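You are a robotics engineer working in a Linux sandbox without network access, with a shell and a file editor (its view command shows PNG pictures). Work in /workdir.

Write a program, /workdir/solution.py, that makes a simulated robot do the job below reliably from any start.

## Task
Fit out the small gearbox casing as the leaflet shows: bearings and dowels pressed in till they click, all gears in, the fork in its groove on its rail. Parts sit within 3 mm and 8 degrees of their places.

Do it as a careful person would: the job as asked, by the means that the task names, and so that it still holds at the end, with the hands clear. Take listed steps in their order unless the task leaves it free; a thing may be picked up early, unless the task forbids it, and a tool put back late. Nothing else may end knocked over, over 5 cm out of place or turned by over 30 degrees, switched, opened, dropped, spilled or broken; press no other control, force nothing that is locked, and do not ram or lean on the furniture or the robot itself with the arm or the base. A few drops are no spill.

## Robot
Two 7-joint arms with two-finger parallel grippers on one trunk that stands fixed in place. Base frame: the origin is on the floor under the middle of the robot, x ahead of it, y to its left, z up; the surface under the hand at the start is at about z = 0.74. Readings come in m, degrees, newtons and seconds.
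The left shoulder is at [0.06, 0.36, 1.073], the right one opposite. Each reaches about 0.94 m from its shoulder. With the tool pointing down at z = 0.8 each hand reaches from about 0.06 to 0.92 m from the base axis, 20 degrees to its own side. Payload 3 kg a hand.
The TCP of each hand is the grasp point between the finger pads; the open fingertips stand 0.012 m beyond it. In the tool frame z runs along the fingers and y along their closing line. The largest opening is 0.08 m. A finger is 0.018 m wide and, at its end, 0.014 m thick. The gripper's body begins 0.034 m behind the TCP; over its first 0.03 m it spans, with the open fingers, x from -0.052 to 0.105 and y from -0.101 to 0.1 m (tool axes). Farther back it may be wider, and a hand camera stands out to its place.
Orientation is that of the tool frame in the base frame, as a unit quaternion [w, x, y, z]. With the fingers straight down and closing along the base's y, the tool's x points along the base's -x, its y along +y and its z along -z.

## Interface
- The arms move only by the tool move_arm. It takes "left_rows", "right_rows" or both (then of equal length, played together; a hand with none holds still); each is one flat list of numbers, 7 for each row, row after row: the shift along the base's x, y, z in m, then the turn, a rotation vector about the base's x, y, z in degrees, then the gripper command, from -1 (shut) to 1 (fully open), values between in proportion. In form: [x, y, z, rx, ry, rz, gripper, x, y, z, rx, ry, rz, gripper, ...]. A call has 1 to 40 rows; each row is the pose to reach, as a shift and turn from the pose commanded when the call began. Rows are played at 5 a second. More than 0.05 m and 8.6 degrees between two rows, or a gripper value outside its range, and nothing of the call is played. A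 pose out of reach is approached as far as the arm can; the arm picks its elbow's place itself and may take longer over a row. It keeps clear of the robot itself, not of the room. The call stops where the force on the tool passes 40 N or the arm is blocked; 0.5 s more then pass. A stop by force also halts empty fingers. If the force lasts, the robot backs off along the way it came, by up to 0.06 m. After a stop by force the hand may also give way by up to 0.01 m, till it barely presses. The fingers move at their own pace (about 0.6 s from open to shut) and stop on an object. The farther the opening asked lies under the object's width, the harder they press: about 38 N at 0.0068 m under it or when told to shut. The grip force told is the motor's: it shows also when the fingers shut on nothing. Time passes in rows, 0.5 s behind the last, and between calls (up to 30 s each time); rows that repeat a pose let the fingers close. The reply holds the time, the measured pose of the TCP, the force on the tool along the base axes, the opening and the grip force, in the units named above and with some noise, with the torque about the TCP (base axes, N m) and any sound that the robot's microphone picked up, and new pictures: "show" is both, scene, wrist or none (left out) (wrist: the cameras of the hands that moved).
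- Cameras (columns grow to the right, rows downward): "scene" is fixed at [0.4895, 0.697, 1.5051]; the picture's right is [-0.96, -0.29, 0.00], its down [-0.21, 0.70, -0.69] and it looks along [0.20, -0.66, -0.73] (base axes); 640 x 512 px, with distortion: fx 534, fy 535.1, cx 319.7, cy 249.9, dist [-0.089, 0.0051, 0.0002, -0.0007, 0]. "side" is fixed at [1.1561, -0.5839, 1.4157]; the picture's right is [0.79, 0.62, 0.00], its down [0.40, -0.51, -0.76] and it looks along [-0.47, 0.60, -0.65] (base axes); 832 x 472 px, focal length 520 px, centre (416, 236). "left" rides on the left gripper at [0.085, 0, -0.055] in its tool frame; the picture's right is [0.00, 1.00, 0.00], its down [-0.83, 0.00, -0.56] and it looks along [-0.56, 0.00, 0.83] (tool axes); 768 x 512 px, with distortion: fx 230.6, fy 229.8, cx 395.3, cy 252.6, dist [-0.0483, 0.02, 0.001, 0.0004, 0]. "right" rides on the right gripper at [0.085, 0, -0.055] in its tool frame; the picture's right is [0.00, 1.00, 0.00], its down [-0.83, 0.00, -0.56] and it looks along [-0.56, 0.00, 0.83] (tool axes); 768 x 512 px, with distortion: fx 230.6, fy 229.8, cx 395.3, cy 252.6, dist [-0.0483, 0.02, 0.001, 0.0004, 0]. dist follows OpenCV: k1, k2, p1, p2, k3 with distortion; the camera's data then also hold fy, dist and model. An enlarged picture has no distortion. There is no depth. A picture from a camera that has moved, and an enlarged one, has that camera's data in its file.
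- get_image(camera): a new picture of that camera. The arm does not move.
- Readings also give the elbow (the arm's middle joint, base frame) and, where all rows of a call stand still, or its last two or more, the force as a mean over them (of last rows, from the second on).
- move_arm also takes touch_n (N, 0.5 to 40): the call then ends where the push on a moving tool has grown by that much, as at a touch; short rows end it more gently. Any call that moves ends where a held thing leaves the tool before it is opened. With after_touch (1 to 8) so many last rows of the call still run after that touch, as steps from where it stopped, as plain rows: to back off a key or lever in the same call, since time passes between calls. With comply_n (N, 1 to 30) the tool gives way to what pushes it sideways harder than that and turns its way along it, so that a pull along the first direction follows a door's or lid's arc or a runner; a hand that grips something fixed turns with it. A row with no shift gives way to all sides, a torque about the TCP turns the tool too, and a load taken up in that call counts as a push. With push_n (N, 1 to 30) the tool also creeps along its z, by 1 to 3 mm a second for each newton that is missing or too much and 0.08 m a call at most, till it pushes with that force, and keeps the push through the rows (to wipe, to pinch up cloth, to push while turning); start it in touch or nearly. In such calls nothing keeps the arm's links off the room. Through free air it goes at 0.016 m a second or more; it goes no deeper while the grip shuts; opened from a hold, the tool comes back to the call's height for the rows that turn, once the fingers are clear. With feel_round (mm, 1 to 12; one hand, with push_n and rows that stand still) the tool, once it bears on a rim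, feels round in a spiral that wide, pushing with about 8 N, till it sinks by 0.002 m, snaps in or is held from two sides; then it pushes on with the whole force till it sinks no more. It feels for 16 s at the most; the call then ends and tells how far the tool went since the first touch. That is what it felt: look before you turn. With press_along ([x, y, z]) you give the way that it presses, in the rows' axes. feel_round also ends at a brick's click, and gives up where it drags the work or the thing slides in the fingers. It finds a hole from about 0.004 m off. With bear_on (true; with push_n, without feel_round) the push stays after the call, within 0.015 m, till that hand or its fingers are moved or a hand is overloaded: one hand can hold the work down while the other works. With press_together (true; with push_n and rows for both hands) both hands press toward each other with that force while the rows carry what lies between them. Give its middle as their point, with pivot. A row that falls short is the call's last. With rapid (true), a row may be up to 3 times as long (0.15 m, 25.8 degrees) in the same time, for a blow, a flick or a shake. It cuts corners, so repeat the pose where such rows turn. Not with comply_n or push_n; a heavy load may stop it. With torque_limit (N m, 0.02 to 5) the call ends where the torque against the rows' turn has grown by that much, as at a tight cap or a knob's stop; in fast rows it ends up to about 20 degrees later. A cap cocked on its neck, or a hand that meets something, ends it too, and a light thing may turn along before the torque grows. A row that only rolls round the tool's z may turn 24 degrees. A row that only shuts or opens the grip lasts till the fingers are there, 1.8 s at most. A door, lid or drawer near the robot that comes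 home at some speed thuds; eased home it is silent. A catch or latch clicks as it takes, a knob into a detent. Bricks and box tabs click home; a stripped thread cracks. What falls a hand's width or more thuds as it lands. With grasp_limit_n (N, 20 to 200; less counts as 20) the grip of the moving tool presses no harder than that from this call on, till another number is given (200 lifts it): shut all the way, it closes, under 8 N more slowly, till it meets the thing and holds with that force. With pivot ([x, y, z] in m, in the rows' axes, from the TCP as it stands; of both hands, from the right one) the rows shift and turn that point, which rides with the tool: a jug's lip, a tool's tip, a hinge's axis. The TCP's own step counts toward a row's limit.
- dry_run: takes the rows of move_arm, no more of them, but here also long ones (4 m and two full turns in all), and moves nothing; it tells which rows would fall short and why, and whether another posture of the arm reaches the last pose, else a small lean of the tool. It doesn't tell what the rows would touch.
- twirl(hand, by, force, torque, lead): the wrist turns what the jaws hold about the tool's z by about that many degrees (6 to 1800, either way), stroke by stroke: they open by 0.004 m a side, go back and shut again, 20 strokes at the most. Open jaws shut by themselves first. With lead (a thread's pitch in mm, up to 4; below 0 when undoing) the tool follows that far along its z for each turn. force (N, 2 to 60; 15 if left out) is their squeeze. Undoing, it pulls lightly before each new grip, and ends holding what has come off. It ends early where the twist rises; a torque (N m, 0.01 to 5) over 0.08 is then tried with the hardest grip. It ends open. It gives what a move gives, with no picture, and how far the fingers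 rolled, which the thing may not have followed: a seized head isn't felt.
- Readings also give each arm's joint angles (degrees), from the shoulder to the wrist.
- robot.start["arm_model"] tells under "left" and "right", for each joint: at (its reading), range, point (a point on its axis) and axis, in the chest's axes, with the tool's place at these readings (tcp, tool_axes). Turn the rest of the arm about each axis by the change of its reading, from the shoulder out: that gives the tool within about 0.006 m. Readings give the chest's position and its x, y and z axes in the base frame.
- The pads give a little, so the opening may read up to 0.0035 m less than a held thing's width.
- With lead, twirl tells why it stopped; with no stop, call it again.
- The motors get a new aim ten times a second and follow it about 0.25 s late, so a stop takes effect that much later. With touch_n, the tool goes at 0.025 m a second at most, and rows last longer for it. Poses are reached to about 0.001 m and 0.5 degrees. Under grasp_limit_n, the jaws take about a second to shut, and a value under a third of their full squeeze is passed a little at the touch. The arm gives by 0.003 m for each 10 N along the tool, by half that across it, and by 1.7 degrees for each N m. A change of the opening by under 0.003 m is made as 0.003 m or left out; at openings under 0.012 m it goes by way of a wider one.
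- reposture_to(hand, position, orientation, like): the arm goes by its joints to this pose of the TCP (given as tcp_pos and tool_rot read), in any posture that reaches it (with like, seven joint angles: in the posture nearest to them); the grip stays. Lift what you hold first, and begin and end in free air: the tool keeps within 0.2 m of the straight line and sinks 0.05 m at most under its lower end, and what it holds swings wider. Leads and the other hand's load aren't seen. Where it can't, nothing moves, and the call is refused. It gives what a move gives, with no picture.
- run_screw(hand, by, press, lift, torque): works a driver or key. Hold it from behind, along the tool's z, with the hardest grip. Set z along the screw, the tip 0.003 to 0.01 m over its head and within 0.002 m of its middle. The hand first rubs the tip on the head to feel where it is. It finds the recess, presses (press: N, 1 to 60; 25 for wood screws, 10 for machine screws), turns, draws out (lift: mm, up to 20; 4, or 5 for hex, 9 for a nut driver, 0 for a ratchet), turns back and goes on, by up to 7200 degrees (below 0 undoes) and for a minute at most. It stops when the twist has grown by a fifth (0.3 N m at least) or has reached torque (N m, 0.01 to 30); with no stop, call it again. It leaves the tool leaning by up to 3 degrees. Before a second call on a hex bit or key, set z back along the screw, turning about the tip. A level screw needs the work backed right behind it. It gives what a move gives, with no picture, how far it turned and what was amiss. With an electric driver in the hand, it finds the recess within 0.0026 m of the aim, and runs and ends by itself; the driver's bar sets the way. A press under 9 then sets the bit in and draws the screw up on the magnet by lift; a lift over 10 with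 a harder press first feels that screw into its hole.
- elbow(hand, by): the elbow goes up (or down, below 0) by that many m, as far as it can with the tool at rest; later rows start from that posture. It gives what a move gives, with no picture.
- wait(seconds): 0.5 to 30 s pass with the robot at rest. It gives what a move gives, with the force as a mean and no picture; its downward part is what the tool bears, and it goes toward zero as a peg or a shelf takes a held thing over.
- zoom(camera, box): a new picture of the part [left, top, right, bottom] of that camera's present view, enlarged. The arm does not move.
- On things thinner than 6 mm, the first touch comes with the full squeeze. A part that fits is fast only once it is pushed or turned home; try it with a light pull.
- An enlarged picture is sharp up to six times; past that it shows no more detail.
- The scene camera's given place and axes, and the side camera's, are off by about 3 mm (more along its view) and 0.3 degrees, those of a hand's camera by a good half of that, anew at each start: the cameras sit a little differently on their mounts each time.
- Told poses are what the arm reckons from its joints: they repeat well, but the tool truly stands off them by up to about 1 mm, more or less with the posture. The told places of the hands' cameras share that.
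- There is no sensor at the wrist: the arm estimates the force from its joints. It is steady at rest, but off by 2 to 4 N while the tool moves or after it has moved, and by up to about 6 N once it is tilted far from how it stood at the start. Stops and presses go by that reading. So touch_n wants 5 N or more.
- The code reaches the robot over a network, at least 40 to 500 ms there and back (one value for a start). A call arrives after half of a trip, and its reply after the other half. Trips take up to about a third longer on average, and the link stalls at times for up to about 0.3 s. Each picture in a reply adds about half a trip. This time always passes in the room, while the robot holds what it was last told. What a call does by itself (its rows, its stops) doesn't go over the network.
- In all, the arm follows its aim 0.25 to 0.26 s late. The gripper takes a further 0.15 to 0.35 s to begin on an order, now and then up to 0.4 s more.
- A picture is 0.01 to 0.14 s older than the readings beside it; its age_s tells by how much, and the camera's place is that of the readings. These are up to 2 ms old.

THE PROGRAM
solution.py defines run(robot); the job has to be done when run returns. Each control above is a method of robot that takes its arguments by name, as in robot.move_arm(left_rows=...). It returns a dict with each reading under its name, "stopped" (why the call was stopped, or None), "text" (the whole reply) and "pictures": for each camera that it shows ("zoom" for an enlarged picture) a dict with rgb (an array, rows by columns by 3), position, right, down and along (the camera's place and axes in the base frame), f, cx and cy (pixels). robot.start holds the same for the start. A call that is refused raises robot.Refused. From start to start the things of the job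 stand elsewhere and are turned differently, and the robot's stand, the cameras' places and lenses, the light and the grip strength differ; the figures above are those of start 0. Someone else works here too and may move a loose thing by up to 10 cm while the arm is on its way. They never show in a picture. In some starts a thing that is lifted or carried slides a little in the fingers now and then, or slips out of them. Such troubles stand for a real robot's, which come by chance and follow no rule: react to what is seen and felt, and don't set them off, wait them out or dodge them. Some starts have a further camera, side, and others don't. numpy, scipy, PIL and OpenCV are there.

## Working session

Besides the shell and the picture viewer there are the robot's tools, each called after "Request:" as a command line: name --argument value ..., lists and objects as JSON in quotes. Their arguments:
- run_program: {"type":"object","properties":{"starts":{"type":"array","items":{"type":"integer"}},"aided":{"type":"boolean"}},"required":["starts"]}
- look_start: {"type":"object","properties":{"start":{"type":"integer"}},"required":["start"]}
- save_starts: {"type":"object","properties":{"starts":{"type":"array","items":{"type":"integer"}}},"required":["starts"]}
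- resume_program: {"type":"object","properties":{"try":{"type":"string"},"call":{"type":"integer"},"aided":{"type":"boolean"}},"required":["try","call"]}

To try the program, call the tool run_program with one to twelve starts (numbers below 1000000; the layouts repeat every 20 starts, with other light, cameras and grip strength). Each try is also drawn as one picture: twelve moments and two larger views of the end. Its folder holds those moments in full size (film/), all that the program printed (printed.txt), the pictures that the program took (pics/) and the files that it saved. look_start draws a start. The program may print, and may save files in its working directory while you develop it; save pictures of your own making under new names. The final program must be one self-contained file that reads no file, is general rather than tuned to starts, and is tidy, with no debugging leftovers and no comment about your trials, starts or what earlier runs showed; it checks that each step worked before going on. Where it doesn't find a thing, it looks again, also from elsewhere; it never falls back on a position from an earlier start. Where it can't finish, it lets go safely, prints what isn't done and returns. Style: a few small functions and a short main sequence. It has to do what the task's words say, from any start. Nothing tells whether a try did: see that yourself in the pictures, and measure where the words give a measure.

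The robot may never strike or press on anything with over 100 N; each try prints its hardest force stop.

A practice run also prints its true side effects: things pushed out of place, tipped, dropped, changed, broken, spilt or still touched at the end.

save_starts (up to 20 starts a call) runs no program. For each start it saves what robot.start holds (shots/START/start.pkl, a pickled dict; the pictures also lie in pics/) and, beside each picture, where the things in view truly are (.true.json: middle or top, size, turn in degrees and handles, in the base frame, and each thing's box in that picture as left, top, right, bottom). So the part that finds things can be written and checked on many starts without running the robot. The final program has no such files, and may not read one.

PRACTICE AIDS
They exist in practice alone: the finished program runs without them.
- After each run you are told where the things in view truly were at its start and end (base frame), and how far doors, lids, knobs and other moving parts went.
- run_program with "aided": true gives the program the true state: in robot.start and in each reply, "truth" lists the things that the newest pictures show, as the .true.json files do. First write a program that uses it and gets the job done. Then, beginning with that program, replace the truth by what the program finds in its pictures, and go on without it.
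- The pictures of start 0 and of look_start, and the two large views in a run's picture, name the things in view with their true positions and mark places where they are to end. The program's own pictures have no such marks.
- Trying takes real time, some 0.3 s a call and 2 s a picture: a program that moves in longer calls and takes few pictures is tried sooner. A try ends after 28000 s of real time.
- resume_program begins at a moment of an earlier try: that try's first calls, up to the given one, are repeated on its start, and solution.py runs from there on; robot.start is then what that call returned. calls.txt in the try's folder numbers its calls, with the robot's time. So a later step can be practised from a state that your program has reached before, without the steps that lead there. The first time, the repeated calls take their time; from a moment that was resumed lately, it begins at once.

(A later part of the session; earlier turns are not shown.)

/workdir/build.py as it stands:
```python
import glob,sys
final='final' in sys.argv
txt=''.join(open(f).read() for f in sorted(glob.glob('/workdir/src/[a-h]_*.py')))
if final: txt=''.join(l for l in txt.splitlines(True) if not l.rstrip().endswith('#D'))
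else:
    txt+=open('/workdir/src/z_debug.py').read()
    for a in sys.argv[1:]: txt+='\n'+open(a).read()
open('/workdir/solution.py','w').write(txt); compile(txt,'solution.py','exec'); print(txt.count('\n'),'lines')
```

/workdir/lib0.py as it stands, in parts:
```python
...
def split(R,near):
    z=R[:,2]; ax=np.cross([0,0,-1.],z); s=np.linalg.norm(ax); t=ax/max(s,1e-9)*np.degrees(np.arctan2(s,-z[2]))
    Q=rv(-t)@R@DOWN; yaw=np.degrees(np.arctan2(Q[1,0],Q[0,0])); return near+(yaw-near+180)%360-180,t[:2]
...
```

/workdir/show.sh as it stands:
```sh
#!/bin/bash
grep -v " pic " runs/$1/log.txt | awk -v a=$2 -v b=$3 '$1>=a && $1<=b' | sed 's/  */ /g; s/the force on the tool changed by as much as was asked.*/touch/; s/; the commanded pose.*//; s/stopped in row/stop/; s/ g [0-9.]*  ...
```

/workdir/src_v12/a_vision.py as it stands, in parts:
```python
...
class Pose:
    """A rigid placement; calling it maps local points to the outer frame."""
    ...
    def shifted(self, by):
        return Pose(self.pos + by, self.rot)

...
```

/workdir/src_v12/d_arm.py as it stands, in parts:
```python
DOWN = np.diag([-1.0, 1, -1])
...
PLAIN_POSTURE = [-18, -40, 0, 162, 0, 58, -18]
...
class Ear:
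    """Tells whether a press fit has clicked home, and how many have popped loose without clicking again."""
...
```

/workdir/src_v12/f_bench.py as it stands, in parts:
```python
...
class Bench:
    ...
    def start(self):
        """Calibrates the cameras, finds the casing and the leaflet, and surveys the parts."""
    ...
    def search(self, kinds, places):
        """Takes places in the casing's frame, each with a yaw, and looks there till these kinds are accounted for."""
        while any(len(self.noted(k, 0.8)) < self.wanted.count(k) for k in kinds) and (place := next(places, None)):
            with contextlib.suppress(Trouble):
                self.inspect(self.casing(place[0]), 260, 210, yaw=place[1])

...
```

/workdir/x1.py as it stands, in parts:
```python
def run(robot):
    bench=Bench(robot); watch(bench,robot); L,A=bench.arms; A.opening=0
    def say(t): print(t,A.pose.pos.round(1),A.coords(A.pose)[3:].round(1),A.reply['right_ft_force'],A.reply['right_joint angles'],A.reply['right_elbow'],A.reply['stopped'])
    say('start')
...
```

```bash
cd /workdir && ./show.sh 040_start249 505 770 230 | grep -v " mv " | head -90; cat src/z_debug.py
```

```text
 507 check 1.33 (0.10 0.07 0.06) 0.15
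 507 check est (524.9 17.4 817.0) tilt 0.15 low 13.05 est-true (-1.11 0.41 -0.03) true tilt 0.00
 507 ===== far dowel
 511 seen dowel 1.29 (-69.2 -304.0 17.3) t90
 511 plan none
 514 close dowel 1.10 (-0.66 0.06 0.55) 89.42
 514 part est (455.8 -198.4 757.3) tilt 90.00 low 0.48 est-true (-0.23 0.61 0.29) true tilt 90.00
 514 pull clear by 22.00 1.96
 525 plan 3.1 l pick(y-197 t20) place(y75 t70) -> far dowel contact 9.0
 525 lay 180.00 (524.7 -140.2 764.8 0.00 -0.00 -91.9) 0.00 (524.9 -134.2 756.6)
 536 ===== far dowel
 544 seen dowel 1.13 (74.9 -274.8 15.9) t90; dowel 1.22 (1.05 -238.8 15.5) t90
 544 plan 5.0 l pick(y-107 t10) place(y-105 t80) -> near boss contact 13.0
 547 close wide 0.89
 547 close dowel 0.88 (-0.34 -0.46 0.78) 90.43
 547 part est (599.6 -169.5 756.7) tilt 90.00 low -0.09 est-true (0.62 0.52 -0.29) true tilt 90.00
 547 pull clear by 22.00 0.47
 556 plan 3.5 l pick(y-108 t20) place(y60 t70) -> far dowel contact 9.0
 556 lay 156.00 (584.7 -104.2 764.8 0.00 -0.00 -12.9) 0.00 (584.7 -104.2 756.5)
 566 ===== far dowel
 576 seen dowel 1.28 (59.2 -210.2 16.7) t90; dowel 1.27 (0.43 -239.7 16.6) t90
 576 plan 3.1 r pick(y-17 t10) place(y195 t80) -> near boss contact 13.0
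 587 close dowel 1.06 (0.55 0.05 0.60) 89.76
 587 part est (526.0 -134.1 757.3) tilt 90.00 low 0.47 est-true (-0.01 -0.09 0.28) true tilt 90.00
 587 plan 2.9 r pick(y-16 t5) place(y180 t85) -> near boss contact 12.0
 604 hold 1.06 shift (0.21 0.00 0.08) rot (0.00 0.26 0.00) w 8.60
 604 hand est (469.5 1.85 851.3) tilt 0.21 low 89.31 est-true (0.47 -0.15 0.28) true tilt 180.00
 604 refit (0.46 0.05 -0.06) -0.13 0.22 0.38
 608 hold 1.07 shift (0.11 0.00 0.21) rot (0.00 0.12 0.00) w 8.60
 608 hand est (469.3 1.46 816.8) tilt 0.26 low 54.87 est-true (0.28 0.46 -0.20) true tilt 180.00
 608 refit (0.18 0.09 -0.16) -0.10 0.22 0.42
 610 over est (469.5 1.57 809.0) tilt 0.00 low 47.25
 615 depth (-0.34 -0.05 2.48)
 618 check 1.05 (0.30 0.26 1.78) 0.28
 618 check est (469.8 1.83 801.8) tilt 0.28 low 40.00 est-true (0.85 0.83 -0.23) true tilt 180.00
 618 ===== far dowel
 703 !! no dowel was found
 703 ===== far dowel
 769 !! no dowel was found
 769 ===== far dowel


import pickle, time
DBG = dict(n=0, truth={}, t0=time.process_time(), clock=0)
TRUE_NAME = {'ring magnet': 'ring magnet', 'final drive wheel': 'final drive wheel', 'layshaft': 'two-gear layshaft', 'reverse gear': 'reverse gear', 'drive shaft': 'grooved drive shaft', 'selector fork': 'bronze selector fork', 'selector rail': 'selector rail', 'red bearing': 'red-sealed bearing', 'small bearing': 'small sealed bearing', 'dowel': 'locating dowel'}
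LOG = open('log.txt', 'w', buffering=1)
def fmt(x):
    if isinstance(x, (str, bool, np.bool_)) or x is None: return str(x)
    if np.ndim(x): return '(' + ' '.join('%.1f' % v if abs(v) > 5 else '%.2f' % v for v in x) + ')'
    return '%.2f' % x
def note(*a): LOG.write('%5.0f ' % DBG['clock'] + ' '.join(map(fmt, a)) + '\n')
class Spy:
    def __init__(s, robot): s.robot = robot
    def __getattr__(s, k):
        v = getattr(s.robot, k)
        if k not in ('move_arm', 'zoom'): return v
        def f(**kw):
            r = v(**kw); DBG['clock'] = r.get('clock', DBG['clock']); DBG['calls'] = DBG.get('calls', 0) + 1
            if k == 'zoom': DBG['truth'] = r.get('truth', []); DBG['pic'] = r['pictures']['zoom']; DBG['z'] = DBG.get('z', 0) + 1
            return r
        return f
def watch(bench, robot):
    DBG['bench'] = bench
    for a in bench.arms: a.robot = Spy(robot)
def log_play(arm, poses, options):
    r = arm.reply
    extra = [l[:150] for l in r['text'].split('\n') if not l.startswith(('clock', 'left_', 'right_', 'chest', 'right joints', 'left joints', 'stops so', 'truth', 'it sank'))]
    err = arm.told + np.median(arm.biases[-9:], 0) - poses[-1].pos
    DBG.setdefault('moves', []).append((DBG['clock'], arm.side, [pz(p) for p in poses], arm.angles, list(options)))
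    if options or extra or np.abs(err).max() > 1.5:
        note('   mv', arm.side[0], str(len(poses)), ','.join(options), 'at', arm.pose.pos, 'err', err, arm.pose.angle_to(poses[-1]), 'F', r[arm.side + '_ft_force'], 'w', arm.width, 'g', arm.squeeze, 'q', str([round(a) for a in arm.angles]).replace(' ', ''), ' | '.join(extra))
def overlay(view, E, im=None):
    im = view.rgb.copy() if im is None else im
    for u in view.project(E[:, :3]): cv2.circle(im, tuple((u * 16).astype(int).tolist()), 18, (0, 255, 0), -1, cv2.LINE_AA, 4)
    return im
def keep(tag, im, data):
    DBG['n'] += 1; name = 'd%03d_%s' % (DBG['n'], tag); cv2.imwrite(name + '.jpg', im[:, :, ::-1]); note('      pic', name, 'call', str(DBG['calls'] + 2))
    DBG.setdefault('data', {})[name] = dict(data, P={k: v for k, v in DBG['pic'].items() if k != 'rgb'}, z=DBG['z'], truth=DBG['truth'])
    pickle.dump(DBG['data'], open('data.pkl', 'wb'))
def pz(p): return (p.pos, p.rot)
def show(tag, view, shape, pose, screens):
    b = DBG['bench']
    keep(tag, overlay(view, view.visible(shape, pose, screens)), dict(pose=pz(pose), eye=view.eye, casing=pz(b.casing), width=[a.width for a in b.arms], tools=[pz(a.pose) for a in b.arms], hold=DBG.get('hold')))
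def show_parts(bench, view, seen):
    im = view.rgb.copy()
    for p in seen:
        overlay(view, view.visible(p.kind.shape, p.pose)[::2], im); u = view.project(p.middle).astype(int)
        cv2.putText(im, '%s %.2f' % (p.kind.name[:12], p.score), (int(u[0]) - 30, int(u[1]) - 25), 0, 0.45, (255, 255, 0), 1, cv2.LINE_AA)
    note('seen', '; '.join('%s %.2f %s t%.0f' % (p.kind.name, p.score, fmt(bench.casing.inv()(p.middle)), p.pose.tilt) for p in seen))
    keep('seen', im, dict(eye=view.eye, casing=pz(bench.casing)))
def show_leaflet(bench, pose):
    v = View(DBG['pic']); T = [t for t in DBG['truth'] if 'leaf' in t['name']]
    for t in T:
        P = Pose(np.array(t['centre']) * 1000 * (1, 1, 0) + 740 * UP, turn((t['yaw'] + 90) * UP)) * Pose((-96.5, 0, 0))
        note('leaflet est-true', pose.pos - P.pos, pose.yaw - P.yaw)
    keep('leaflet', overlay(v, pose(Leaflet.border(0))), dict(eye=v.eye, casing=pz(bench.casing)))
def compare(tag, bench, arm, kind, pose):
    c = pose([20, 0, 14] if kind is FORK else [0, 0, round(kind.shape.height + 0.6) / 2])
    T = [t for t in DBG['truth'] if t['name'] == TRUE_NAME[kind.name]]
    low = pose(kind.cloud); low = (low[:, 2] - ground(bench.casing, low)).min()
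    msg = ['  ', tag, 'est', c, 'tilt', pose.tilt, 'low', low]
    if T and tag != 'over':
        t = min(T, key=lambda t: np.linalg.norm(np.array(t['centre']) * 1000 - c)); msg += ['est-true', c - np.array(t['centre']) * 1000, 'true tilt', t['tilt']]
    note(*msg)
def note_plan(bench, p):
    if p is None: return note('plan none')
    place = bench.casing * p.home * p.hold.inv()
    note('plan %.1f %s pick(y%.0f t%.0f) place(y%.0f t%.0f) -> %s contact %.1f' % (p.cost, p.arm.side[0], p.arm.coords(p.pick)[5], 180 - p.pick.tilt, p.arm.coords(place)[5], 180 - place.tilt, p.seat.name, contact(p.seat.kind, p.hold)))
def note_hold(arm, kind, hold, pose, frame, quality):
    d = frame.inv() * pose * (arm.pose * hold).inv() * frame
    DBG['hold'] = (kind.name, pz(hold))
    note('hold', quality / kind.usual, 'shift', d.pos, 'rot', Rotation.from_matrix(d.rot).as_rotvec(degrees=True), 'w', arm.width)
    compare('hand', DBG['bench'], arm, kind, pose)
def verdict(bench):
    a = bench.arms[0]; T = []
    for cam in ('scene', 'left', 'right'): T += a.robot.get_image(camera=cam).get('truth', [])
    if not T: return
    for s in JOB:
        c = (bench.casing * s.pose)([20, 0, 14] if s.kind is FORK else [0, 0, round(s.kind.shape.height + 0.6) / 2]) - s.press * UP
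        own = [(np.linalg.norm(np.array(t['centre']) * 1000 - c), t.get('tilt', 0)) for t in T if t['name'] == TRUE_NAME[s.kind.name]]
        e, tilt = min(own + [(999, 0)])
        if e > 3 or 5 < tilt < 175: print('WRONG', s.name, '%.1f' % e, tilt)
def finish(bench):
    verdict(bench)
    pickle.dump(DBG['moves'], open('moves.pkl', 'wb'))
    print('fitted', len(bench.fitted), 'clock', DBG['clock'], 'cpu %.0f' % (time.process_time() - DBG['t0']), 'calls', DBG['calls'])
```

```bash
cd /workdir && sed -n 361,420p runs/040_start249/log.txt | cut -c1-420
```

```text
  566 ===== far dowel
  576 seen dowel 1.28 (59.2 -210.2 16.7) t90; dowel 1.27 (0.43 -239.7 16.6) t90
  576       pic d095_seen call 319
  576 plan 3.1 r pick(y-17 t10) place(y195 t80) -> near boss contact 13.0
  587 close dowel 1.06 (0.55 0.05 0.60) 89.76
  587       pic d096_close call 323
  587    part est (526.0 -134.1 757.3) tilt 90.00 low 0.47 est-true (-0.01 -0.09 0.28) true tilt 90.00
  587 plan 2.9 r pick(y-16 t5) place(y180 t85) -> near boss contact 12.0
  592    mv r 6 touch_n at (519.3 -132.1 765.3) err (0.04 0.21 -0.07) 0.00 F (1.90 1.00 -0.10) w 16.30 g 0.00 q [49,31,-18,134,21,14,30] 
  604 hold 1.06 shift (0.21 0.00 0.08) rot (0.00 0.26 0.00) w 8.60
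  604    hand est (469.5 1.85 851.3) tilt 0.21 low 89.31 est-true (0.47 -0.15 0.28) true tilt 180.00
  604       pic d097_hand call 330
  604 refit (0.46 0.05 -0.06) -0.13 0.22 0.38
  604       pic d098_casing call 331
  608    mv r 8 touch_n at (461.5 1.51 823.1) err (-0.13 -0.19 0.41) 0.00 F (0.90 2.20 -2.00) w 8.60 g 34.40 q [118,59,-55,132,-98,40,2] 
  608 hold 1.07 shift (0.11 0.00 0.21) rot (0.00 0.12 0.00) w 8.60
  608    hand est (469.3 1.46 816.8) tilt 0.26 low 54.87 est-true (0.28 0.46 -0.20) true tilt 180.00
  608       pic d099_hand call 334
  608 refit (0.18 0.09 -0.16) -0.10 0.22 0.42
  608       pic d100_casing call 335
  610    over est (469.5 1.57 809.0) tilt 0.00 low 47.25
  612    mv r 6 touch_n at (461.5 1.54 809.7) err (-0.34 -0.05 2.48) 0.00 F (-1.00 0.40 5.7) w 8.60 g 33.80 q [116,60,-54,130,-97,40,2] 
  615    mv r 10 push_n,press_along at (461.5 1.54 809.7) err (0.00 0.10 -0.40) 0.00 F (-0.60 -0.20 4.80) w 8.60 g 34.40 q [116,60,-54,130,-97,40,2] 
  615 depth (-0.34 -0.05 2.48)
  618    mv r 4  at (461.3 1.54 849.1) err (-0.20 0.00 -2.60) 0.00 F (1.40 0.50 -0.70) w 15.40 g 0.10 q [119,54,-58,134,-100,40,-1] 
  618 check 1.05 (0.30 0.26 1.78) 0.28
  618       pic d101_check call 341
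  618    check est (469.8 1.83 801.8) tilt 0.28 low 40.00 est-true (0.85 0.83 -0.23) true tilt 180.00
  618 ===== far dowel
  625    mv r 12  at (381.6 -365.0 986.0) err (21.4 94.9 -37.0) 41.15 F (1.20 0.40 0.20) w 15.40 g 0.10 q [144,18,-153,147,-160,-32,118] right hand out of reach, approached as far as the arm can: row 6 (row 6: joint 6, 7 at its end (1 is at the shoulder); short by 0.018 m and 7.0 degree
  626    mv r 12  at (380.7 -365.6 986.0) err (20.5 94.3 -37.0) 40.55 F (1.60 1.00 0.50) w 15.40 g 0.10 q [143,18,-153,147,-160,-33,119] right hand out of reach, approached as far as the arm can: row 1 (row 1: joint 6, 7 at its end (1 is at the shoulder); short by 0.008 m and 3.0 degree
  627    mv r 7  at (381.2 -368.3 984.8) err (21.0 91.6 -38.2) 40.23 F (1.50 0.90 1.10) w 15.40 g 0.00 q [143,18,-153,147,-160,-33,119] right hand out of reach, approached as far as the arm can: row 1 (row 1: joint 6, 7 at its end (1 is at the shoulder); short by 0.015 m and 6.0 degree
  628    mv r 12  at (380.5 -368.9 985.0) err (20.3 91.0 -38.0) 39.63 F (2.30 0.40 1.80) w 15.40 g 0.10 q [143,18,-152,147,-160,-33,119] right hand out of reach, approached as far as the arm can: row 1 (row 1: joint 6, 7 at its end (1 is at the shoulder); short by 0.008 m and 3.0 degree
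  630    mv r 7  at (380.1 -371.0 983.9) err (19.9 88.9 -39.1) 39.32 F (2.70 0.30 -0.30) w 15.40 g 0.00 q [142,18,-153,147,-160,-32,119] right hand out of reach, approached as far as the arm can: row 1 (row 1: joint 6, 7 at its end (1 is at the shoulder); short by 0.015 m and 6.0 degree
  630    mv r 11  at (380.1 -372.6 983.9) err (19.9 87.3 -39.1) 38.67 F (1.80 0.40 0.90) w 15.40 g 0.10 q [142,18,-153,147,-159,-33,118] right hand out of reach, approached as far as the arm can: row 1 (row 1: joint 6, 7 at its end (1 is at the shoulder); short by 0.009 m and 4.0 degree
  632    mv r 7  at (379.4 -374.7 983.0) err (19.2 85.2 -40.0) 38.21 F (2.70 2.00 0.40) w 15.40 g 0.00 q [142,18,-153,148,-159,-32,118] right hand out of reach, approached as far as the arm can: row 1 (row 1: joint 6, 7 at its end (1 is at the shoulder); short by 0.015 m and 6.0 degree
  632    mv r 11  at (379.2 -376.4 983.0) err (19.0 83.5 -40.0) 37.81 F (2.60 0.90 1.60) w 15.40 g 0.20 q [142,18,-153,148,-159,-32,119] right hand out of reach, approached as far as the arm can: row 1 (row 1: joint 6, 7 at its end (1 is at the shoulder); short by 0.009 m and 3.0 degree
  634    mv r 7  at (378.7 -377.9 982.4) err (18.5 82.0 -40.6) 37.16 F (2.10 -0.70 -0.50) w 15.40 g 0.10 q [141,17,-153,147,-159,-33,119] right hand out of reach, approached as far as the arm can: row 1 (row 1: joint 6, 7 at its end (1 is at the shoulder); short by 0.014 m and 6.0 degree
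  634    mv r 11  at (378.1 -378.4 981.6) err (17.9 81.5 -41.4) 36.69 F (1.90 1.10 0.30) w 15.40 g 0.10 q [141,17,-153,148,-159,-33,119] right hand out of reach, approached as far as the arm can: row 1 (row 1: joint 6, 7 at its end (1 is at the shoulder); short by 0.008 m and 3.0 degree
  636    mv r 7  at (378.1 -380.8 981.5) err (17.9 79.1 -41.5) 36.24 F (2.90 0.60 1.30) w 15.40 g 0.10 q [140,17,-153,148,-159,-33,119] right hand out of reach, approached as far as the arm can: row 1 (row 1: joint 6, 7 at its end (1 is at the shoulder); short by 0.014 m and 6.0 degree
  636    mv r 11  at (378.1 -382.4 981.5) err (17.9 77.5 -41.5) 35.80 F (1.10 -0.20 1.50) w 15.40 g 0.10 q [140,17,-152,148,-159,-33,120] right hand out of reach, approached as far as the arm can: row 1 (row 1: joint 6, 7 at its end (1 is at the shoulder); short by 0.008 m and 3.0 degree
  638    mv r 7  at (376.9 -383.9 980.1) err (16.7 76.0 -42.9) 35.36 F (1.90 0.00 -0.90) w 15.40 g 0.00 q [140,17,-154,148,-158,-33,118] right hand out of reach, approached as far as the arm can: row 1 (row 1: joint 6, 7 at its end (1 is at the shoulder); short by 0.014 m and 5.0 degree
  638    mv r 10  at (376.6 -384.5 980.3) err (16.4 75.4 -42.7) 34.85 F (2.50 0.80 0.20) w 15.40 g 0.10 q [139,17,-153,148,-158,-33,119] right hand out of reach, approached as far as the arm can: row 1 (row 1: joint 6, 7 at its end (1 is at the shoulder); short by 0.009 m and 4.0 degree
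  640    mv r 6  at (376.8 -386.0 979.2) err (16.6 73.9 -43.8) 34.36 F (1.60 0.70 0.80) w 15.40 g 0.10 q [139,17,-153,148,-158,-32,119] right hand out of reach, approached as far as the arm can: row 1 (row 1: joint 6, 7 at its end (1 is at the shoulder); short by 0.017 m and 7.0 degree
  640    mv r 10  at (376.9 -387.4 979.2) err (16.7 72.5 -43.8) 34.36 F (1.50 -0.20 0.80) w 15.40 g 0.10 q [139,17,-153,148,-158,-32,119] right hand out of reach, approached as far as the arm can: row 1 (row 1: joint 6, 7 at its end (1 is at the shoulder); short by 0.009 m and 3.0 degree
  642    mv r 6  at (376.5 -388.1 979.2) err (16.3 71.8 -43.8) 33.76 F (1.50 1.80 1.30) w 15.40 g 0.00 q [138,17,-153,148,-158,-33,119] right hand out of reach, approached as far as the arm can: row 1 (row 1: joint 6, 7 at its end (1 is at the shoulder); short by 0.017 m and 7.0 degree
  642    mv r 10  at (376.2 -389.4 978.1) err (16.0 70.5 -44.9) 33.35 F (1.60 1.50 -0.10) w 15.40 g 0.10 q [138,17,-153,148,-158,-33,120] right hand out of reach, approached as far as the arm can: row 1 (row 1: joint 6, 7 at its end (1 is at the shoulder); short by 0.009 m and 3.0 degree
  644    mv r 6  at (375.6 -390.1 978.2) err (15.4 69.8 -44.8) 33.35 F (2.50 1.40 0.20) w 15.40 g 0.10 q [138,17,-153,148,-158,-33,119] right hand out of reach, approached as far as the arm can: row 1 (row 1: joint 6, 7 at its end (1 is at the shoulder); short by 0.016 m and 6.0 degree
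  644    mv r 10  at (375.8 -391.6 978.3) err (15.6 68.3 -44.7) 32.90 F (2.50 1.00 0.70) w 15.40 g 0.10 q [137,17,-153,148,-158,-33,120] right hand out of reach, approached as far as the arm can: row 1 (row 1: joint 6, 7 at its end (1 is at the shoulder); short by 0.009 m and 3.0 degree
  646    mv r 6  at (375.2 -392.3 977.5) err (15.0 67.6 -45.5) 32.50 F (2.60 1.10 1.10) w 15.40 g 0.00 q [137,17,-152,148,-158,-33,120] right hand out of reach, approached as far as the arm can: row 1 (row 1: joint 6, 7 at its end (1 is at the shoulder); short by 0.016 m and 6.0 degree
  646    mv r 10  at (375.8 -393.1 977.6) err (15.6 66.8 -45.4) 32.45 F (2.30 0.80 0.40) w 15.40 g 0.10 q [137,17,-152,148,-158,-33,120] right hand out of reach, approached as far as the arm can: row 1 (row 1: joint 6, 7 at its end (1 is at the shoulder); short by 0.009 m and 3.0 degree
  648    mv r 6  at (374.6 -394.1 976.8) err (14.4 65.8 -46.2) 31.85 F (2.80 1.00 1.40) w 15.40 g 0.10 q [137,17,-153,148,-157,-33,119] right hand out of reach, approached as far as the arm can: row 1 (row 1: joint 6, 7 at its end (1 is at the shoulder); short by 0.016 m and 6.0 degree
  648    mv r 10  at (374.6 -395.5 976.7) err (14.4 64.4 -46.3) 31.49 F (1.90 0.20 -0.10) w 15.40 g 0.10 q [136,17,-153,148,-157,-33,119] right hand out of reach, approached as far as the arm can: row 1 (row 1: joint 6, 7 at its end (1 is at the shoulder); short by 0.008 m and 3.0 degree
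  650    mv r 6  at (374.1 -396.2 976.8) err (13.9 63.7 -46.2) 31.49 F (2.10 0.40 0.00) w 15.40 g 0.00 q [136,17,-153,148,-157,-33,119] right hand out of reach, approached as far as the arm can: row 1 (row 1: joint 6, 7 at its end (1 is at the shoulder); short by 0.016 m and 6.0 degree
  651    mv r 9  at (374.6 -398.1 975.7) err (14.4 61.8 -47.3) 31.08 F (1.10 0.00 -0.30) w 15.40 g 0.00 q [136,17,-153,148,-157,-32,119] right hand out of reach, approached as far as the arm can: row 1 (row 1: joint 6, 7 at its end (1 is at the shoulder); short by 0.009 m and 4.0 degree
  652    mv r 6  at (373.8 -398.3 975.8) err (13.6 61.6 -47.2) 30.67 F (1.70 -0.30 -0.20) w 15.40 g 0.00 q [136,17,-152,148,-157,-32,120] right hand out of reach, approached as far as the arm can: row 1 (row 1: joint 6, 7 at its end (1 is at the shoulder); short by 0.015 m and 6.0 degree
  653    mv r 9  at (374.3 -399.1 975.8) err (14.1 60.8 -47.2) 30.67 F (1.90 -0.30 -0.10) w 15.40 g 0.00 q [136,17,-152,148,-157,-32,120] right hand out of reach, approached as far as the arm can: row 1 (row 1: joint 6, 7 at its end (1 is at the shoulder); short by 0.009 m and 4.0 degree
  654    mv r 6  at (373.9 -400.1 974.7) err (13.7 59.8 -48.3) 30.05 F (2.00 -0.10 0.80) w 15.40 g 0.00 q [135,16,-152,148,-157,-33,120] right hand out of reach, approached as far as the arm can: row 1 (row 1: joint 6, 7 at its end (1 is at the shoulder); short by 0.015 m and 6.0 degree
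  655    mv r 9  at (373.6 -401.2 974.8) err (13.4 58.7 -48.2) 29.56 F (3.00 1.20 0.10) w 15.40 g 0.10 q [134,16,-152,148,-157,-33,120] right hand out of reach, approached as far as the arm can: row 1 (row 1: joint 6, 7 at its end (1 is at the shoulder); short by 0.009 m and 3.0 degree
  656    mv r 6  at (373.1 -401.9 974.6) err (12.9 58.0 -48.4) 29.56 F (1.90 1.50 0.90) w 15.40 g 0.10 q [134,16,-152,148,-157,-33,120] right hand out of reach, approached as far as the arm can: row 1 (row 1: joint 6, 7 at its end (1 is at the shoulder); short by 0.015 m and 6.0 degree
```

```bash
cd /workdir && sed -n 338,352p runs/040_start249/calls.txt; cat x6.py; cat > x7.py <<'EOF'

def run(robot):
    ear = Ear()
    print(robot.start['right_joint angles'], robot.start['right_tcp_pos'])
    rest = Pose(np.array([360., -460, 1023]), DOWN)
    def rep(pose, like):
        o = np.roll(Rotation.from_matrix(pose.rot).as_quat(), 1).tolist()
        try:
            kw = dict(like=like) if like is not None else {}
            r = robot.reposture_to(hand='right', position=(pose.pos / 1000).tolist(), orientation=o, **kw)
            print('ok', r['clock'], r['right_joint angles'], r['right_tcp_pos'], r['stopped'], r['text'][-300:])
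            return True
        except robot.Refused as e:
            print('refused', pose.pos, like, e)
    for pose in (rest, rest.shifted((100, 0, 0)), rest.shifted((100, 0, 100)), rest.shifted((0, -100, 100))):
        for like in (PLAIN_POSTURE, None):
            if rep(pose, like): return
EOF
python build.py x7.py
```

```text
338 615.1 s move_arm
339 616.9 s move_arm
340 618.5 s move_arm
341 618.7 s zoom
342 623.4 s move_arm
343 625.4 s move_arm
344 626.3 s move_arm
345 627.4 s move_arm
346 628.5 s move_arm
347 629.5 s move_arm
348 630.5 s move_arm
349 631.5 s move_arm
350 632.5 s move_arm
351 633.5 s move_arm
352 634.5 s move_arm
ARM_MODEL = {'left': {'at': [7.79, -14.97, 7.98, 131.19, 2.27, 63.68, 14.53], 'range': [[-164.0, 164.0], [-99.0, 99.0], [-164.0, 164.0], [6.0, 174.0], [-164.0, 164.0], [-33.0, 179.0], [-209.0, 119.0]], 'point': [[0.06, 0.36, 0.0], [0.06, 0.36, 0.0], [-0.0209, 0.3711, 0.3053], [0.0558, 0.349, 0.3264], [0.4236, 0.2506, 0.2298], [0.4236, 0.2506, 0.2298], [0.5087, 0.2287, 0.1228]], 'axis': [[0.0, 0.0, -1.0], [0.1355, 0.9908, 0.0], [0.2559, -0.035, -0.9661], [0.267, 0.963, 0.0359], [-0.8677, 0.2241, 0.4438], [0.2502, 0.9682, 0.0004], [0.0003, -0.0005, 1.0]], 'slides': [False, False, False, False, False, False, False], 'tcp': [0.5087, 0.2287, 0.0228], 'tool_axes': [[-1.0, -0.0007, 0.0003], [-0.0007, 1.0, 0.0005], [-0.0003, 0.0005, -1.0]]}, 'right': {'at': [12.68, 0.42, 6.17, 129.34, -0.07, 50.22, 18.85], 'range': [[-164.0, 164.0], [-99.0, 99.0], [-164.0, 164.0], [6.0, 174.0], [-164.0, 164.0], [-33.0, 179.0], [-209.0, 119.0]], 'point': [[0.06, -0.36, 0.0], [0.06, -0.36, 0.0], [0.0623, -0.3595, 0.316], [0.1403, -0.3328, 0.3154], [0.4696, -0.2202, 0.1332], [0.4696, -0.2202, 0.1332], [0.5529, -0.1917, 0.0262]], 'axis': [[0.0, 0.0, 1.0], [-0.2196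, 0.9756, 0.0], [0.0072, 0.0016, 1.0], [-0.3232, 0.9463, 0.0008], [0.7273, 0.2489, -0.6396], [-0.324, 0.9461, -0.0002], [0.0004, -0.0001, -1.0]], 'slides': [False, False, False, False, False, False, False], 'tcp': [0.5529, -0.1917, -0.0738], 'tool_axes': [[-1.0, -0.0009, -0.0004], [-0.0009, 1.0, -0.0001], [0.0004, -0.0001, -1.0]]}}
def run(robot):
    robot.start.setdefault('arm_model', ARM_MODEL)
    bench = Bench(robot); watch(bench, robot)
    bench.filled = JOB[:11]
    for arm in bench.arms:
        arm.opening = 80; arm.go(arm.pose.raised(60), arm.rest)
    bench.lost = DOWEL
    bench.start()
    bench.drops = [bench.part_in(JOB[11])]
    print(fit_seat(bench, JOB[11]))
    finish(bench)
2088 lines
```

Request:
resume_program --try "040_start249" --call 343 --aided true

```text
start 249: the program ran to its end; ended at 631 s after 1 calls; force stops 0; side effects: none; picture: runs/041_start249/film.png
truly, at the start (base frame, m): ring magnet middle [0.415, 0.006, 0.757], turned 88.0 degrees; final drive wheel middle [0.377, 0.405, 0.788], turned -30.0 degrees; two-gear layshaft middle [0.385, 0.145, 0.789], turned 103.0 degrees; reverse gear middle [0.593, -0.108, 0.758], turned -96.0 degrees; grooved drive shaft middle [0.519, 0.448, 0.79], turned -155.0 degrees; bronze selector fork middle [0.548, -0.236, 0.754], turned -103.0 degrees; selector rail middle [0.43, 0.265, 0.797], turned -90.0 degrees; red-sealed bearing middle [0.51, -0.07, 0.758], turned -90.0 degrees; small sealed bearing middle [0.408, -0.098, 0.757], turned 77.0 degrees; small sealed bearing middle [0.455, -0.09, 0.757], turned -90.0 degrees; locating dowel middle [0.599, -0.17, 0.757], turned 162.0 degrees; locating dowel middle [0.456, -0.199, 0.757], turned 73.0 degrees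; casing parts board middle [0.49, 0.1, 0.756], turned -90.0 degrees; small gearbox casing middle [0.523, 0.101, 0.785], turned -90.0 degrees; gearbox leaflet middle [0.804, 0.03, 0.873], turned -89.0 degrees
truly, at the end (base frame, m): ring magnet middle [0.483, 0.083, 0.773], turned 88.0 degrees; final drive wheel middle [0.525, 0.157, 0.797], turned -29.0 degrees; two-gear layshaft middle [0.525, 0.105, 0.799], turned 103.0 degrees; reverse gear middle [0.56, 0.059, 0.807], turned 10.0 degrees; grooved drive shaft middle [0.525, 0.059, 0.812], turned -155.0 degrees; bronze selector fork middle [0.525, 0.037, 0.826], turned -90.0 degrees; selector rail middle [0.526, 0.017, 0.817], turned -75.0 degrees; red-sealed bearing middle [0.525, 0.157, 0.774], turned 129.0 degrees; small sealed bearing middle [0.525, 0.059, 0.775], turned 120.0 degrees; small sealed bearing middle [0.525, 0.105, 0.775], turned -150.0 degrees; locating dowel middle [0.584, -0.105, 0.757], turned 163.0 degrees; locating dowel middle [0.469, 0.001, 0.802], turned -95.0 degrees; casing parts board middle [0.49, 0.1, 0.756], turned -90.0 degrees
[143.8, 17.9, -152.9, 147.2, -159.9, -32.5, 118.2] [0.3809, -0.365, 0.986]
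ok 631.3 [-17.5, -39.8, -1.0, 162.5, -0.7, 57.5, -18.2] [0.3598, -0.4603, 1.0235] None , 1.2, 1.7]
right_moment: [-0.09, 0.12, -0.11]
right_grip_width: 0.0154
right_grasp_force: 0.2
right_joint angles: [-17.5, -39.8, -1.0, 162.5, -0.7, 57.5, -18.2]
right_elbow: [-0.073, -0.3191, 1.368]
chest position: [0.0001, 0.0, 1.073]
chest axes: [[1.0, 0.0, 0.0], [0.0, 1.0, 0.0], [0.0, 0.0, 1.0]]
```

```bash
cd /workdir && cat runs/0[23]*/log.txt runs/040*/log.txt | grep " mv " | sed 's/.* q \[[^]]*\] *//' | sed 's/[0-9.]\+/N/g' | cut -c1-150 | sort | uniq -c | sort -rn | head -40; echo; grep -c "untwisted" runs/03*/log.txt runs/040*/log.txt | grep -v ":0"; grep -l "out of reach" runs/03*/log.txt runs/040*/log.txt
```

```text
  10214 
    744 heard: snap
    693 right hand out of reach, approached as far as the arm can: row N (row N: joint N, N at its end (N is at the shoulder); short by N m and N degree
     73 stopped in row N (right hand): the force on the tool changed by as much as was asked; the commanded pose now lies on the row's line, as far along as t
     63 stopped in row N (left hand): the force on the tool changed by as much as was asked; the commanded pose now lies on the row's line, as far along as th
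     47 right hand out of reach, approached as far as the arm can: row N (row N: joint N, N at its end (N is at the shoulder); short by N m and N degrees
     43 stopped in row N (right hand): the held thing left the tool; the commanded pose is now the measured one
     25 stopped in row N (left hand): the held thing left the tool; the commanded pose is now the measured one
     19 heard: snap | stopped in row N (right hand): the force on the tool passed its limit at N N (the readings are from after the stop); the commanded pose 
     14 stopped in row N (right hand): the force on the tool changed by as much as was asked; the commanded pose now lies on the row's line, as far along as 
     10 stopped in row N (right hand): the force on the tool passed its limit at N N (the readings are from after the stop); the commanded pose is now the me
      8 right hand out of reach, approached as far as the arm can: row N (row N: the arm is stretched; short by N m and N degrees)
      6 the left tool went since the first touch: [-N, -N, -N] | stopped in row N (left hand): it sank and bears again, or is held from two sides; the command
      6 heard: thud | stopped in row N (right hand): the held thing left the tool; the commanded pose is now the measured one
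      5 stopped in row N (left hand): the force on the tool changed by as much as was asked; the commanded pose now lies on the row's line, as far along as t
      4 the left tool went since the first touch: [-N, N, -N] | stopped in row N (left hand): it sank and bears again, or is held from two sides; the commande
      4 heard: thud | stopped in row N (left hand): the held thing left the tool; the commanded pose is now the measured one
      3 the left tool went since the first touch: [N, N, -N] | stopped in row N (left hand): it sank and bears again, or is held from two sides; the commanded
      3 the left tool went since the first touch: [N, -N, -N]
      3 the left tool went since the first touch: [-N, N, -N]
      3 stopped in row N (left hand): the force on the tool passed its limit at N N (the readings are from after the stop); the commanded pose is now the mea
      2 the right tool went since the first touch: [-N, -N, -N] | stopped in row N (right hand): it sank and bears again, or is held from two sides; the comma
      2 stopped in row N (right hand): the force on the tool passed its limit at N N (the readings are from after the stop); the commanded pose is now the m
      2 heard: snap | stopped in row N (left hand): the force on the tool passed its limit at N N (the readings are from after the stop); the commanded pose i
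      1 the right tool went since the first touch: [N, -N, -N] | stopped in row N (right hand): it sank and bears again, or is held from two sides; the comman
      1 the right tool went since the first touch: [-N, N, -N] | stopped in row N (right hand): it sank and bears again, or is held from two sides; the comman
      1 the left tool went since the first touch: [N, -N, -N] | stopped in row N (left hand): it sank and bears again, or is held from two sides; the commande
      1 the left tool went since the first touch: [-N, N, N] | stopped in row N (left hand): it sank and bears again, or is held from two sides; the commanded
      1 right hand out of reach, approached as far as the arm can: row N (row N: the arm is stretched; short by N m and N degrees) | the right tool went since
      1 right hand out of reach, approached as far as the arm can: row N (row N: joint N at its end (N is at the shoulder); short by N m and N degrees)
      1 heard: pop

runs/030_start181/log.txt:1
runs/030_start184/log.txt:1
runs/030_start186/log.txt:1
runs/030_start189/log.txt:1
runs/030_start245/log.txt:1
runs/030_start265/log.txt:2
runs/030_start285/log.txt:5
runs/031_start187/log.txt:3
runs/031_start200/log.txt:17
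runs/031_start202/log.txt:1
runs/031_start208/log.txt:5
runs/031_start210/log.txt:2
runs/031_start212/log.txt:2
runs/031_start218/log.txt:1
runs/031_start219/log.txt:1
runs/034_start187/log.txt:6
runs/036_start148/log.txt:2
runs/036_start154/log.txt:1
runs/036_start163/log.txt:1
runs/036_start166/log.txt:2
runs/036_start175/log.txt:1
runs/036_start181/log.txt:1
runs/036_start202/log.txt:1
runs/037_start221/log.txt:1
runs/037_start223/log.txt:1
runs/037_start226/log.txt:1
runs/037_start232/log.txt:1
runs/038_start234/log.txt:2
runs/038_start235/log.txt:1
runs/038_start239/log.txt:3
runs/038_start241/log.txt:1
runs/040_start246/log.txt:1
runs/040_start248/log.txt:1
runs/040_start250/log.txt:1
runs/040_start251/log.txt:1
runs/040_start252/log.txt:1
runs/040_start255/log.txt:1
runs/033_start187/log.txt
runs/034_start187/log.txt
runs/040_start249/log.txt
```

```bash
cd /workdir && ./show.sh 040_start247 440 530 200 | head -70
```

```text
 440 seen dowel 1.30 (-57.1 -103.9 63.2) t0
 440 plan 0.9 r pick(y0 t0) place(y0 t0) -> far dowel contact 5.5
 442 close dowel 0.99 (0.05 0.23 -0.16) 0.25
 442 part est (618.2 -197.7 802.0) tilt 0.00 low 40.82 est-true (-0.77 1.29 0.04) true tilt 180.00
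 442 plan 0.9 r pick(y0 t0) place(y0 t0) -> far dowel contact 5.0
 446 mv r 6 touch_n at (618.2 -197.7 818.8) err (-0.57 -0.27 0.22) 0.00 F (1.40 0.60 0.70) w 15.90 
 452 hold 1.06 shift (0.29 -0.01 -0.03) rot (0.00 -0.95 -0.00) w 8.40
 452 hand est (737.4 -8.1 851.0) tilt 1.08 low 89.70 est-true (-1.59 0.86 0.01) true tilt 179.00
 452 refit (-0.57 -0.05 -0.46) 0.07 0.15 0.51
 456 mv r 8 touch_n at (736.4 -8.0 831.8) err (0.07 0.76 0.30) 0.00 F (-0.20 -1.20 -0.30) w 8.40 
 456 hold 1.18 shift (0.06 0.00 -0.06) rot (0.00 -0.38 0.00) w 8.40
 456 hand est (737.0 -7.5 815.1) tilt 0.32 low 54.29 est-true (-0.98 0.51 0.08) true tilt 180.00
 456 refit (0.20 -0.08 -0.08) 0.05 0.15 0.53
 457 over est (736.8 -8.1 807.9) tilt 0.00 low 47.25
 459 mv r 6 touch_n at (737.3 -7.9 821.7) err (0.69 0.21 5.4) 0.00 F (0.00 -0.10 0.20) w 8.40 stop 6 (right hand): touch
 460 mv r 4 touch_n at (737.2 -8.1 819.2) err (0.59 0.01 2.92) 0.00 F (0.40 0.50 4.20) w 8.40 
 463 mv r 10 push_n,press_along at (737.5 -7.8 818.0) err (0.30 0.30 -1.20) 0.00 F (-0.90 0.60 6.3) w 8.40 
 463 depth (0.89 0.31 1.72)
 465 mv r 6 push_n,press_along at (738.0 -7.7 816.3) err (0.50 0.10 -1.70) 0.00 F (-2.20 -2.20 15.8) w 8.60 
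 468 mv r 4 at (736.5 -8.4 847.8) err (-1.50 -0.70 -10.5) 0.00 F (0.10 -0.20 -1.80) w 15.70 
 468 check 0.80 (0.75 0.26 2.45) 0.23
 468 check est (737.6 -7.8 801.4) tilt 0.23 low 40.68 est-true (-0.43 0.16 0.38) true tilt 171.00
 471 mv r 5 touch_n at (736.8 -8.1 823.5) err (0.18 0.12 -0.02) 0.00 F (-0.10 0.40 1.20) w 0.00 
 473 mv r 6 push_n,press_along at (736.8 -8.1 823.5) err (0.58 0.72 -0.32) 0.00 F (-6.1 -2.60 18.5) w 0.00 
 476 mv r 10 push_n,press_along at (737.7 -7.1 823.0) err (0.88 1.02 -0.52) 0.00 F (-11.7 -5.5 30.6) w 0.00 
 478 mv r 10 push_n,press_along at (737.7 -7.1 823.0) err (0.00 0.10 -0.10) 0.00 F (-11.4 -5.4 29.1) w 0.00 
 478 press 4.28 False
 479 mv r 2 at (735.9 -8.7 834.4) err (-0.92 -0.58 -17.6) 0.00 F (-0.60 1.20 -1.50) w 0.00 
 480 !! the far dowel did not click
 483 ===== far dowel
 486 mv r 5 touch_n at (736.8 -8.1 823.5) err (0.48 0.02 0.68) 0.00 F (-0.50 0.80 0.30) w 0.00 
 488 mv r 6 push_n,press_along at (738.1 -7.8 823.1) err (1.28 0.32 -0.42) 0.00 F (-5.00 -2.20 18.0) w 0.00 
 491 mv r 10 push_n,press_along at (738.1 -7.8 823.1) err (0.20 0.40 -0.20) 0.00 F (-10.5 -5.1 29.9) w 0.00 
 493 mv r 10 push_n,press_along at (738.1 -7.8 823.1) err (0.20 0.40 -0.40) 0.00 F (-10.5 -5.5 28.8) w 0.00 
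 493 press 4.38 False
 494 mv r 2 at (735.9 -8.6 833.6) err (-0.92 -0.48 -18.4) 0.00 F (0.50 -0.90 -1.60) w 0.00 
 496 !! the far dowel did not click
 498 ===== far dowel
 502 mv r 5 touch_n at (736.8 -8.1 823.5) err (0.18 0.02 0.28) 0.00 F (0.70 0.10 0.30) w 0.00 
 503 mv r 6 push_n,press_along at (737.5 -7.8 822.4) err (0.68 0.32 -1.12) 0.00 F (-6.1 -2.90 17.6) w 0.00 
 506 mv r 10 push_n,press_along at (737.5 -7.8 822.4) err (0.20 0.20 -0.30) 0.00 F (-11.7 -6.1 29.3) w 0.00 
 508 mv r 10 push_n,press_along at (737.5 -7.8 822.4) err (0.20 0.30 -0.50) 0.00 F (-12.1 -6.4 29.4) w 0.00 
 508 press 3.68 False
 510 mv r 2 at (736.0 -8.4 833.6) err (-0.82 -0.28 -18.4) 0.00 F (-0.50 0.30 -1.60) w 0.00 
 511 !! the far dowel did not click
 513 ===== far dowel
 517 mv r 5 touch_n at (736.8 -8.1 823.5) err (0.08 0.12 0.18) 0.00 F (0.50 1.00 0.60) w 0.00 
 518 mv r 6 push_n,press_along at (737.8 -7.6 821.7) err (0.98 0.52 -1.82) 0.00 F (-6.2 -2.40 17.7) w 0.00 
 521 mv r 10 push_n,press_along at (737.8 -7.6 821.7) err (0.10 0.20 -0.30) 0.00 F (-11.9 -5.4 29.5) w 0.00 
 524 mv r 10 push_n,press_along at (738.3 -7.1 819.0) err (0.50 0.50 -2.70) 0.00 F (-10.0 -4.80 29.3) w 0.00 heard: snap
 524 press 0.28 True
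 525 mv r 2 at (735.2 -8.6 833.7) err (-1.62 -0.48 -18.3) 0.00 F (0.70 -0.40 -1.40) w 0.00 
 526 ===== near dowel
 530 seen dowel 1.04 (-44.6 -250.9 17.2) t90
 530 plan none
```

```bash
cd /workdir && cat > lat.py <<'EOF'
import re,glob,sys,numpy as np
rows=[]
for f in sorted(glob.glob('runs/03[678]*/log.txt')+glob.glob('runs/040*/log.txt')):
    seat=None
    for l in open(f):
        if '=====' in l: seat=l.split('=====')[1].strip()
        m=re.search(r'mv (\w) (\d+) push_n,press_along at \(([^)]*)\) err \(([^)]*)\) \S+ F \(([^)]*)\) w (\S+)',l)
        if m:
            side,n=m[1],int(m[2]); p,e,F=[np.array(m[i].split(),float) for i in (3,4,5)]; w=float(m[6])
            sh=np.array([60,360 if side=='l' else -360]); d=p[:2]-sh; r=np.linalg.norm(d); d/=r; t=np.array([-d[1],d[0]])
            if F[2]>14: rows.append((seat,w,r,F[2],F[:2]@d,F[:2]@t,e[:2]@d,'snap' in l,n))
for name,sel in (('bearing',lambda r:'bearing' in r[0]),('far shut',lambda r:'far' in r[0] and r[1]<4),('near shut',lambda r:'near' in r[0] and r[1]<4),('far held',lambda r:'far' in r[0] and r[1]>4),('near held',lambda r:'near' in r[0] and r[1]>4)):
    R=np.array([r[2:] for r in rows if sel(r)],float)
    for lo,hi in ((400,560),(560,640),(640,700),(700,900)):
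        for flo,fhi in ((14,23),(23,50)):
            S=R[(R[:,0]>=lo)&(R[:,0]<hi)&(R[:,1]>=flo)&(R[:,1]<fhi)]
            if len(S): print(name,lo,hi,'Fz',flo,len(S),'Fz %.1f radial %.1f±%.1f tang %.1f±%.1f err_r %.2f snap %.2f'%(S[:,1].mean(),S[:,2].mean(),S[:,2].std(),S[:,3].mean(),S[:,3].std(),S[:,4].mean(),S[:,5].mean()))
EOF
python lat.py
```

```text
bearing 400 560 Fz 14 7 Fz 17.3 radial -5.7±0.6 tang 1.0±1.7 err_r 0.80 snap 0.00
bearing 400 560 Fz 23 7 Fz 30.1 radial -11.5±0.9 tang 0.6±1.3 err_r -0.13 snap 1.00
bearing 560 640 Fz 14 40 Fz 18.0 radial -6.5±1.9 tang 0.2±1.3 err_r 0.53 snap 0.00
bearing 560 640 Fz 23 39 Fz 29.9 radial -11.9±2.2 tang 0.2±1.4 err_r 0.12 snap 1.00
bearing 640 700 Fz 14 63 Fz 17.9 radial -7.5±2.0 tang 0.0±1.3 err_r 0.58 snap 0.00
bearing 640 700 Fz 23 60 Fz 30.1 radial -13.3±2.1 tang 0.2±1.6 err_r -0.01 snap 1.00
bearing 700 900 Fz 14 34 Fz 17.8 radial -8.1±2.1 tang -0.0±1.0 err_r 0.48 snap 0.00
bearing 700 900 Fz 23 35 Fz 30.1 radial -15.0±2.0 tang 0.2±1.5 err_r -0.00 snap 0.97
far shut 560 640 Fz 14 5 Fz 17.7 radial -5.4±1.4 tang 0.6±0.9 err_r 1.12 snap 0.40
far shut 560 640 Fz 23 3 Fz 29.5 radial -10.6±1.5 tang 0.7±0.9 err_r 0.27 snap 1.00
far shut 640 700 Fz 14 12 Fz 17.2 radial -4.1±2.2 tang 0.1±1.0 err_r 0.93 snap 0.42
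far shut 640 700 Fz 23 6 Fz 29.5 radial -8.4±2.4 tang -0.4±1.2 err_r 0.34 snap 0.33
far shut 700 900 Fz 14 25 Fz 17.4 radial -4.9±2.2 tang 0.6±1.2 err_r 1.24 snap 0.24
far shut 700 900 Fz 23 20 Fz 29.6 radial -11.3±1.5 tang 0.2±0.7 err_r 0.43 snap 0.35
near shut 400 560 Fz 14 15 Fz 17.2 radial -4.8±1.3 tang -0.3±1.2 err_r 0.83 snap 0.87
near shut 400 560 Fz 23 1 Fz 29.9 radial -8.6±0.0 tang -2.6±0.0 err_r 0.44 snap 1.00
near shut 560 640 Fz 14 17 Fz 17.4 radial -4.1±1.4 tang -0.3±1.5 err_r 0.92 snap 0.82
near shut 560 640 Fz 23 3 Fz 30.6 radial -9.0±0.7 tang -0.9±0.6 err_r 0.35 snap 1.00
near shut 640 700 Fz 14 10 Fz 17.9 radial -4.8±1.8 tang -1.1±0.9 err_r 1.09 snap 0.50
near shut 640 700 Fz 23 3 Fz 30.0 radial -10.3±1.4 tang -2.2±0.9 err_r 0.62 snap 1.00
far held 560 640 Fz 14 3 Fz 16.6 radial -4.2±2.3 tang 1.2±1.2 err_r 0.09 snap 0.00
far held 640 700 Fz 14 4 Fz 16.4 radial -5.9±1.7 tang 0.5±0.8 err_r 0.25 snap 0.25
far held 700 900 Fz 14 10 Fz 16.4 radial -6.5±2.2 tang 0.8±1.3 err_r 0.23 snap 0.20
near held 400 560 Fz 14 6 Fz 15.7 radial -2.4±2.2 tang -1.9±2.6 err_r 0.09 snap 0.17
near held 560 640 Fz 14 8 Fz 16.5 radial -2.2±2.3 tang -1.5±1.8 err_r 0.17 snap 0.00
near held 640 700 Fz 14 3 Fz 16.0 radial -3.4±3.0 tang -0.5±0.4 err_r -0.04 snap 0.00
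```

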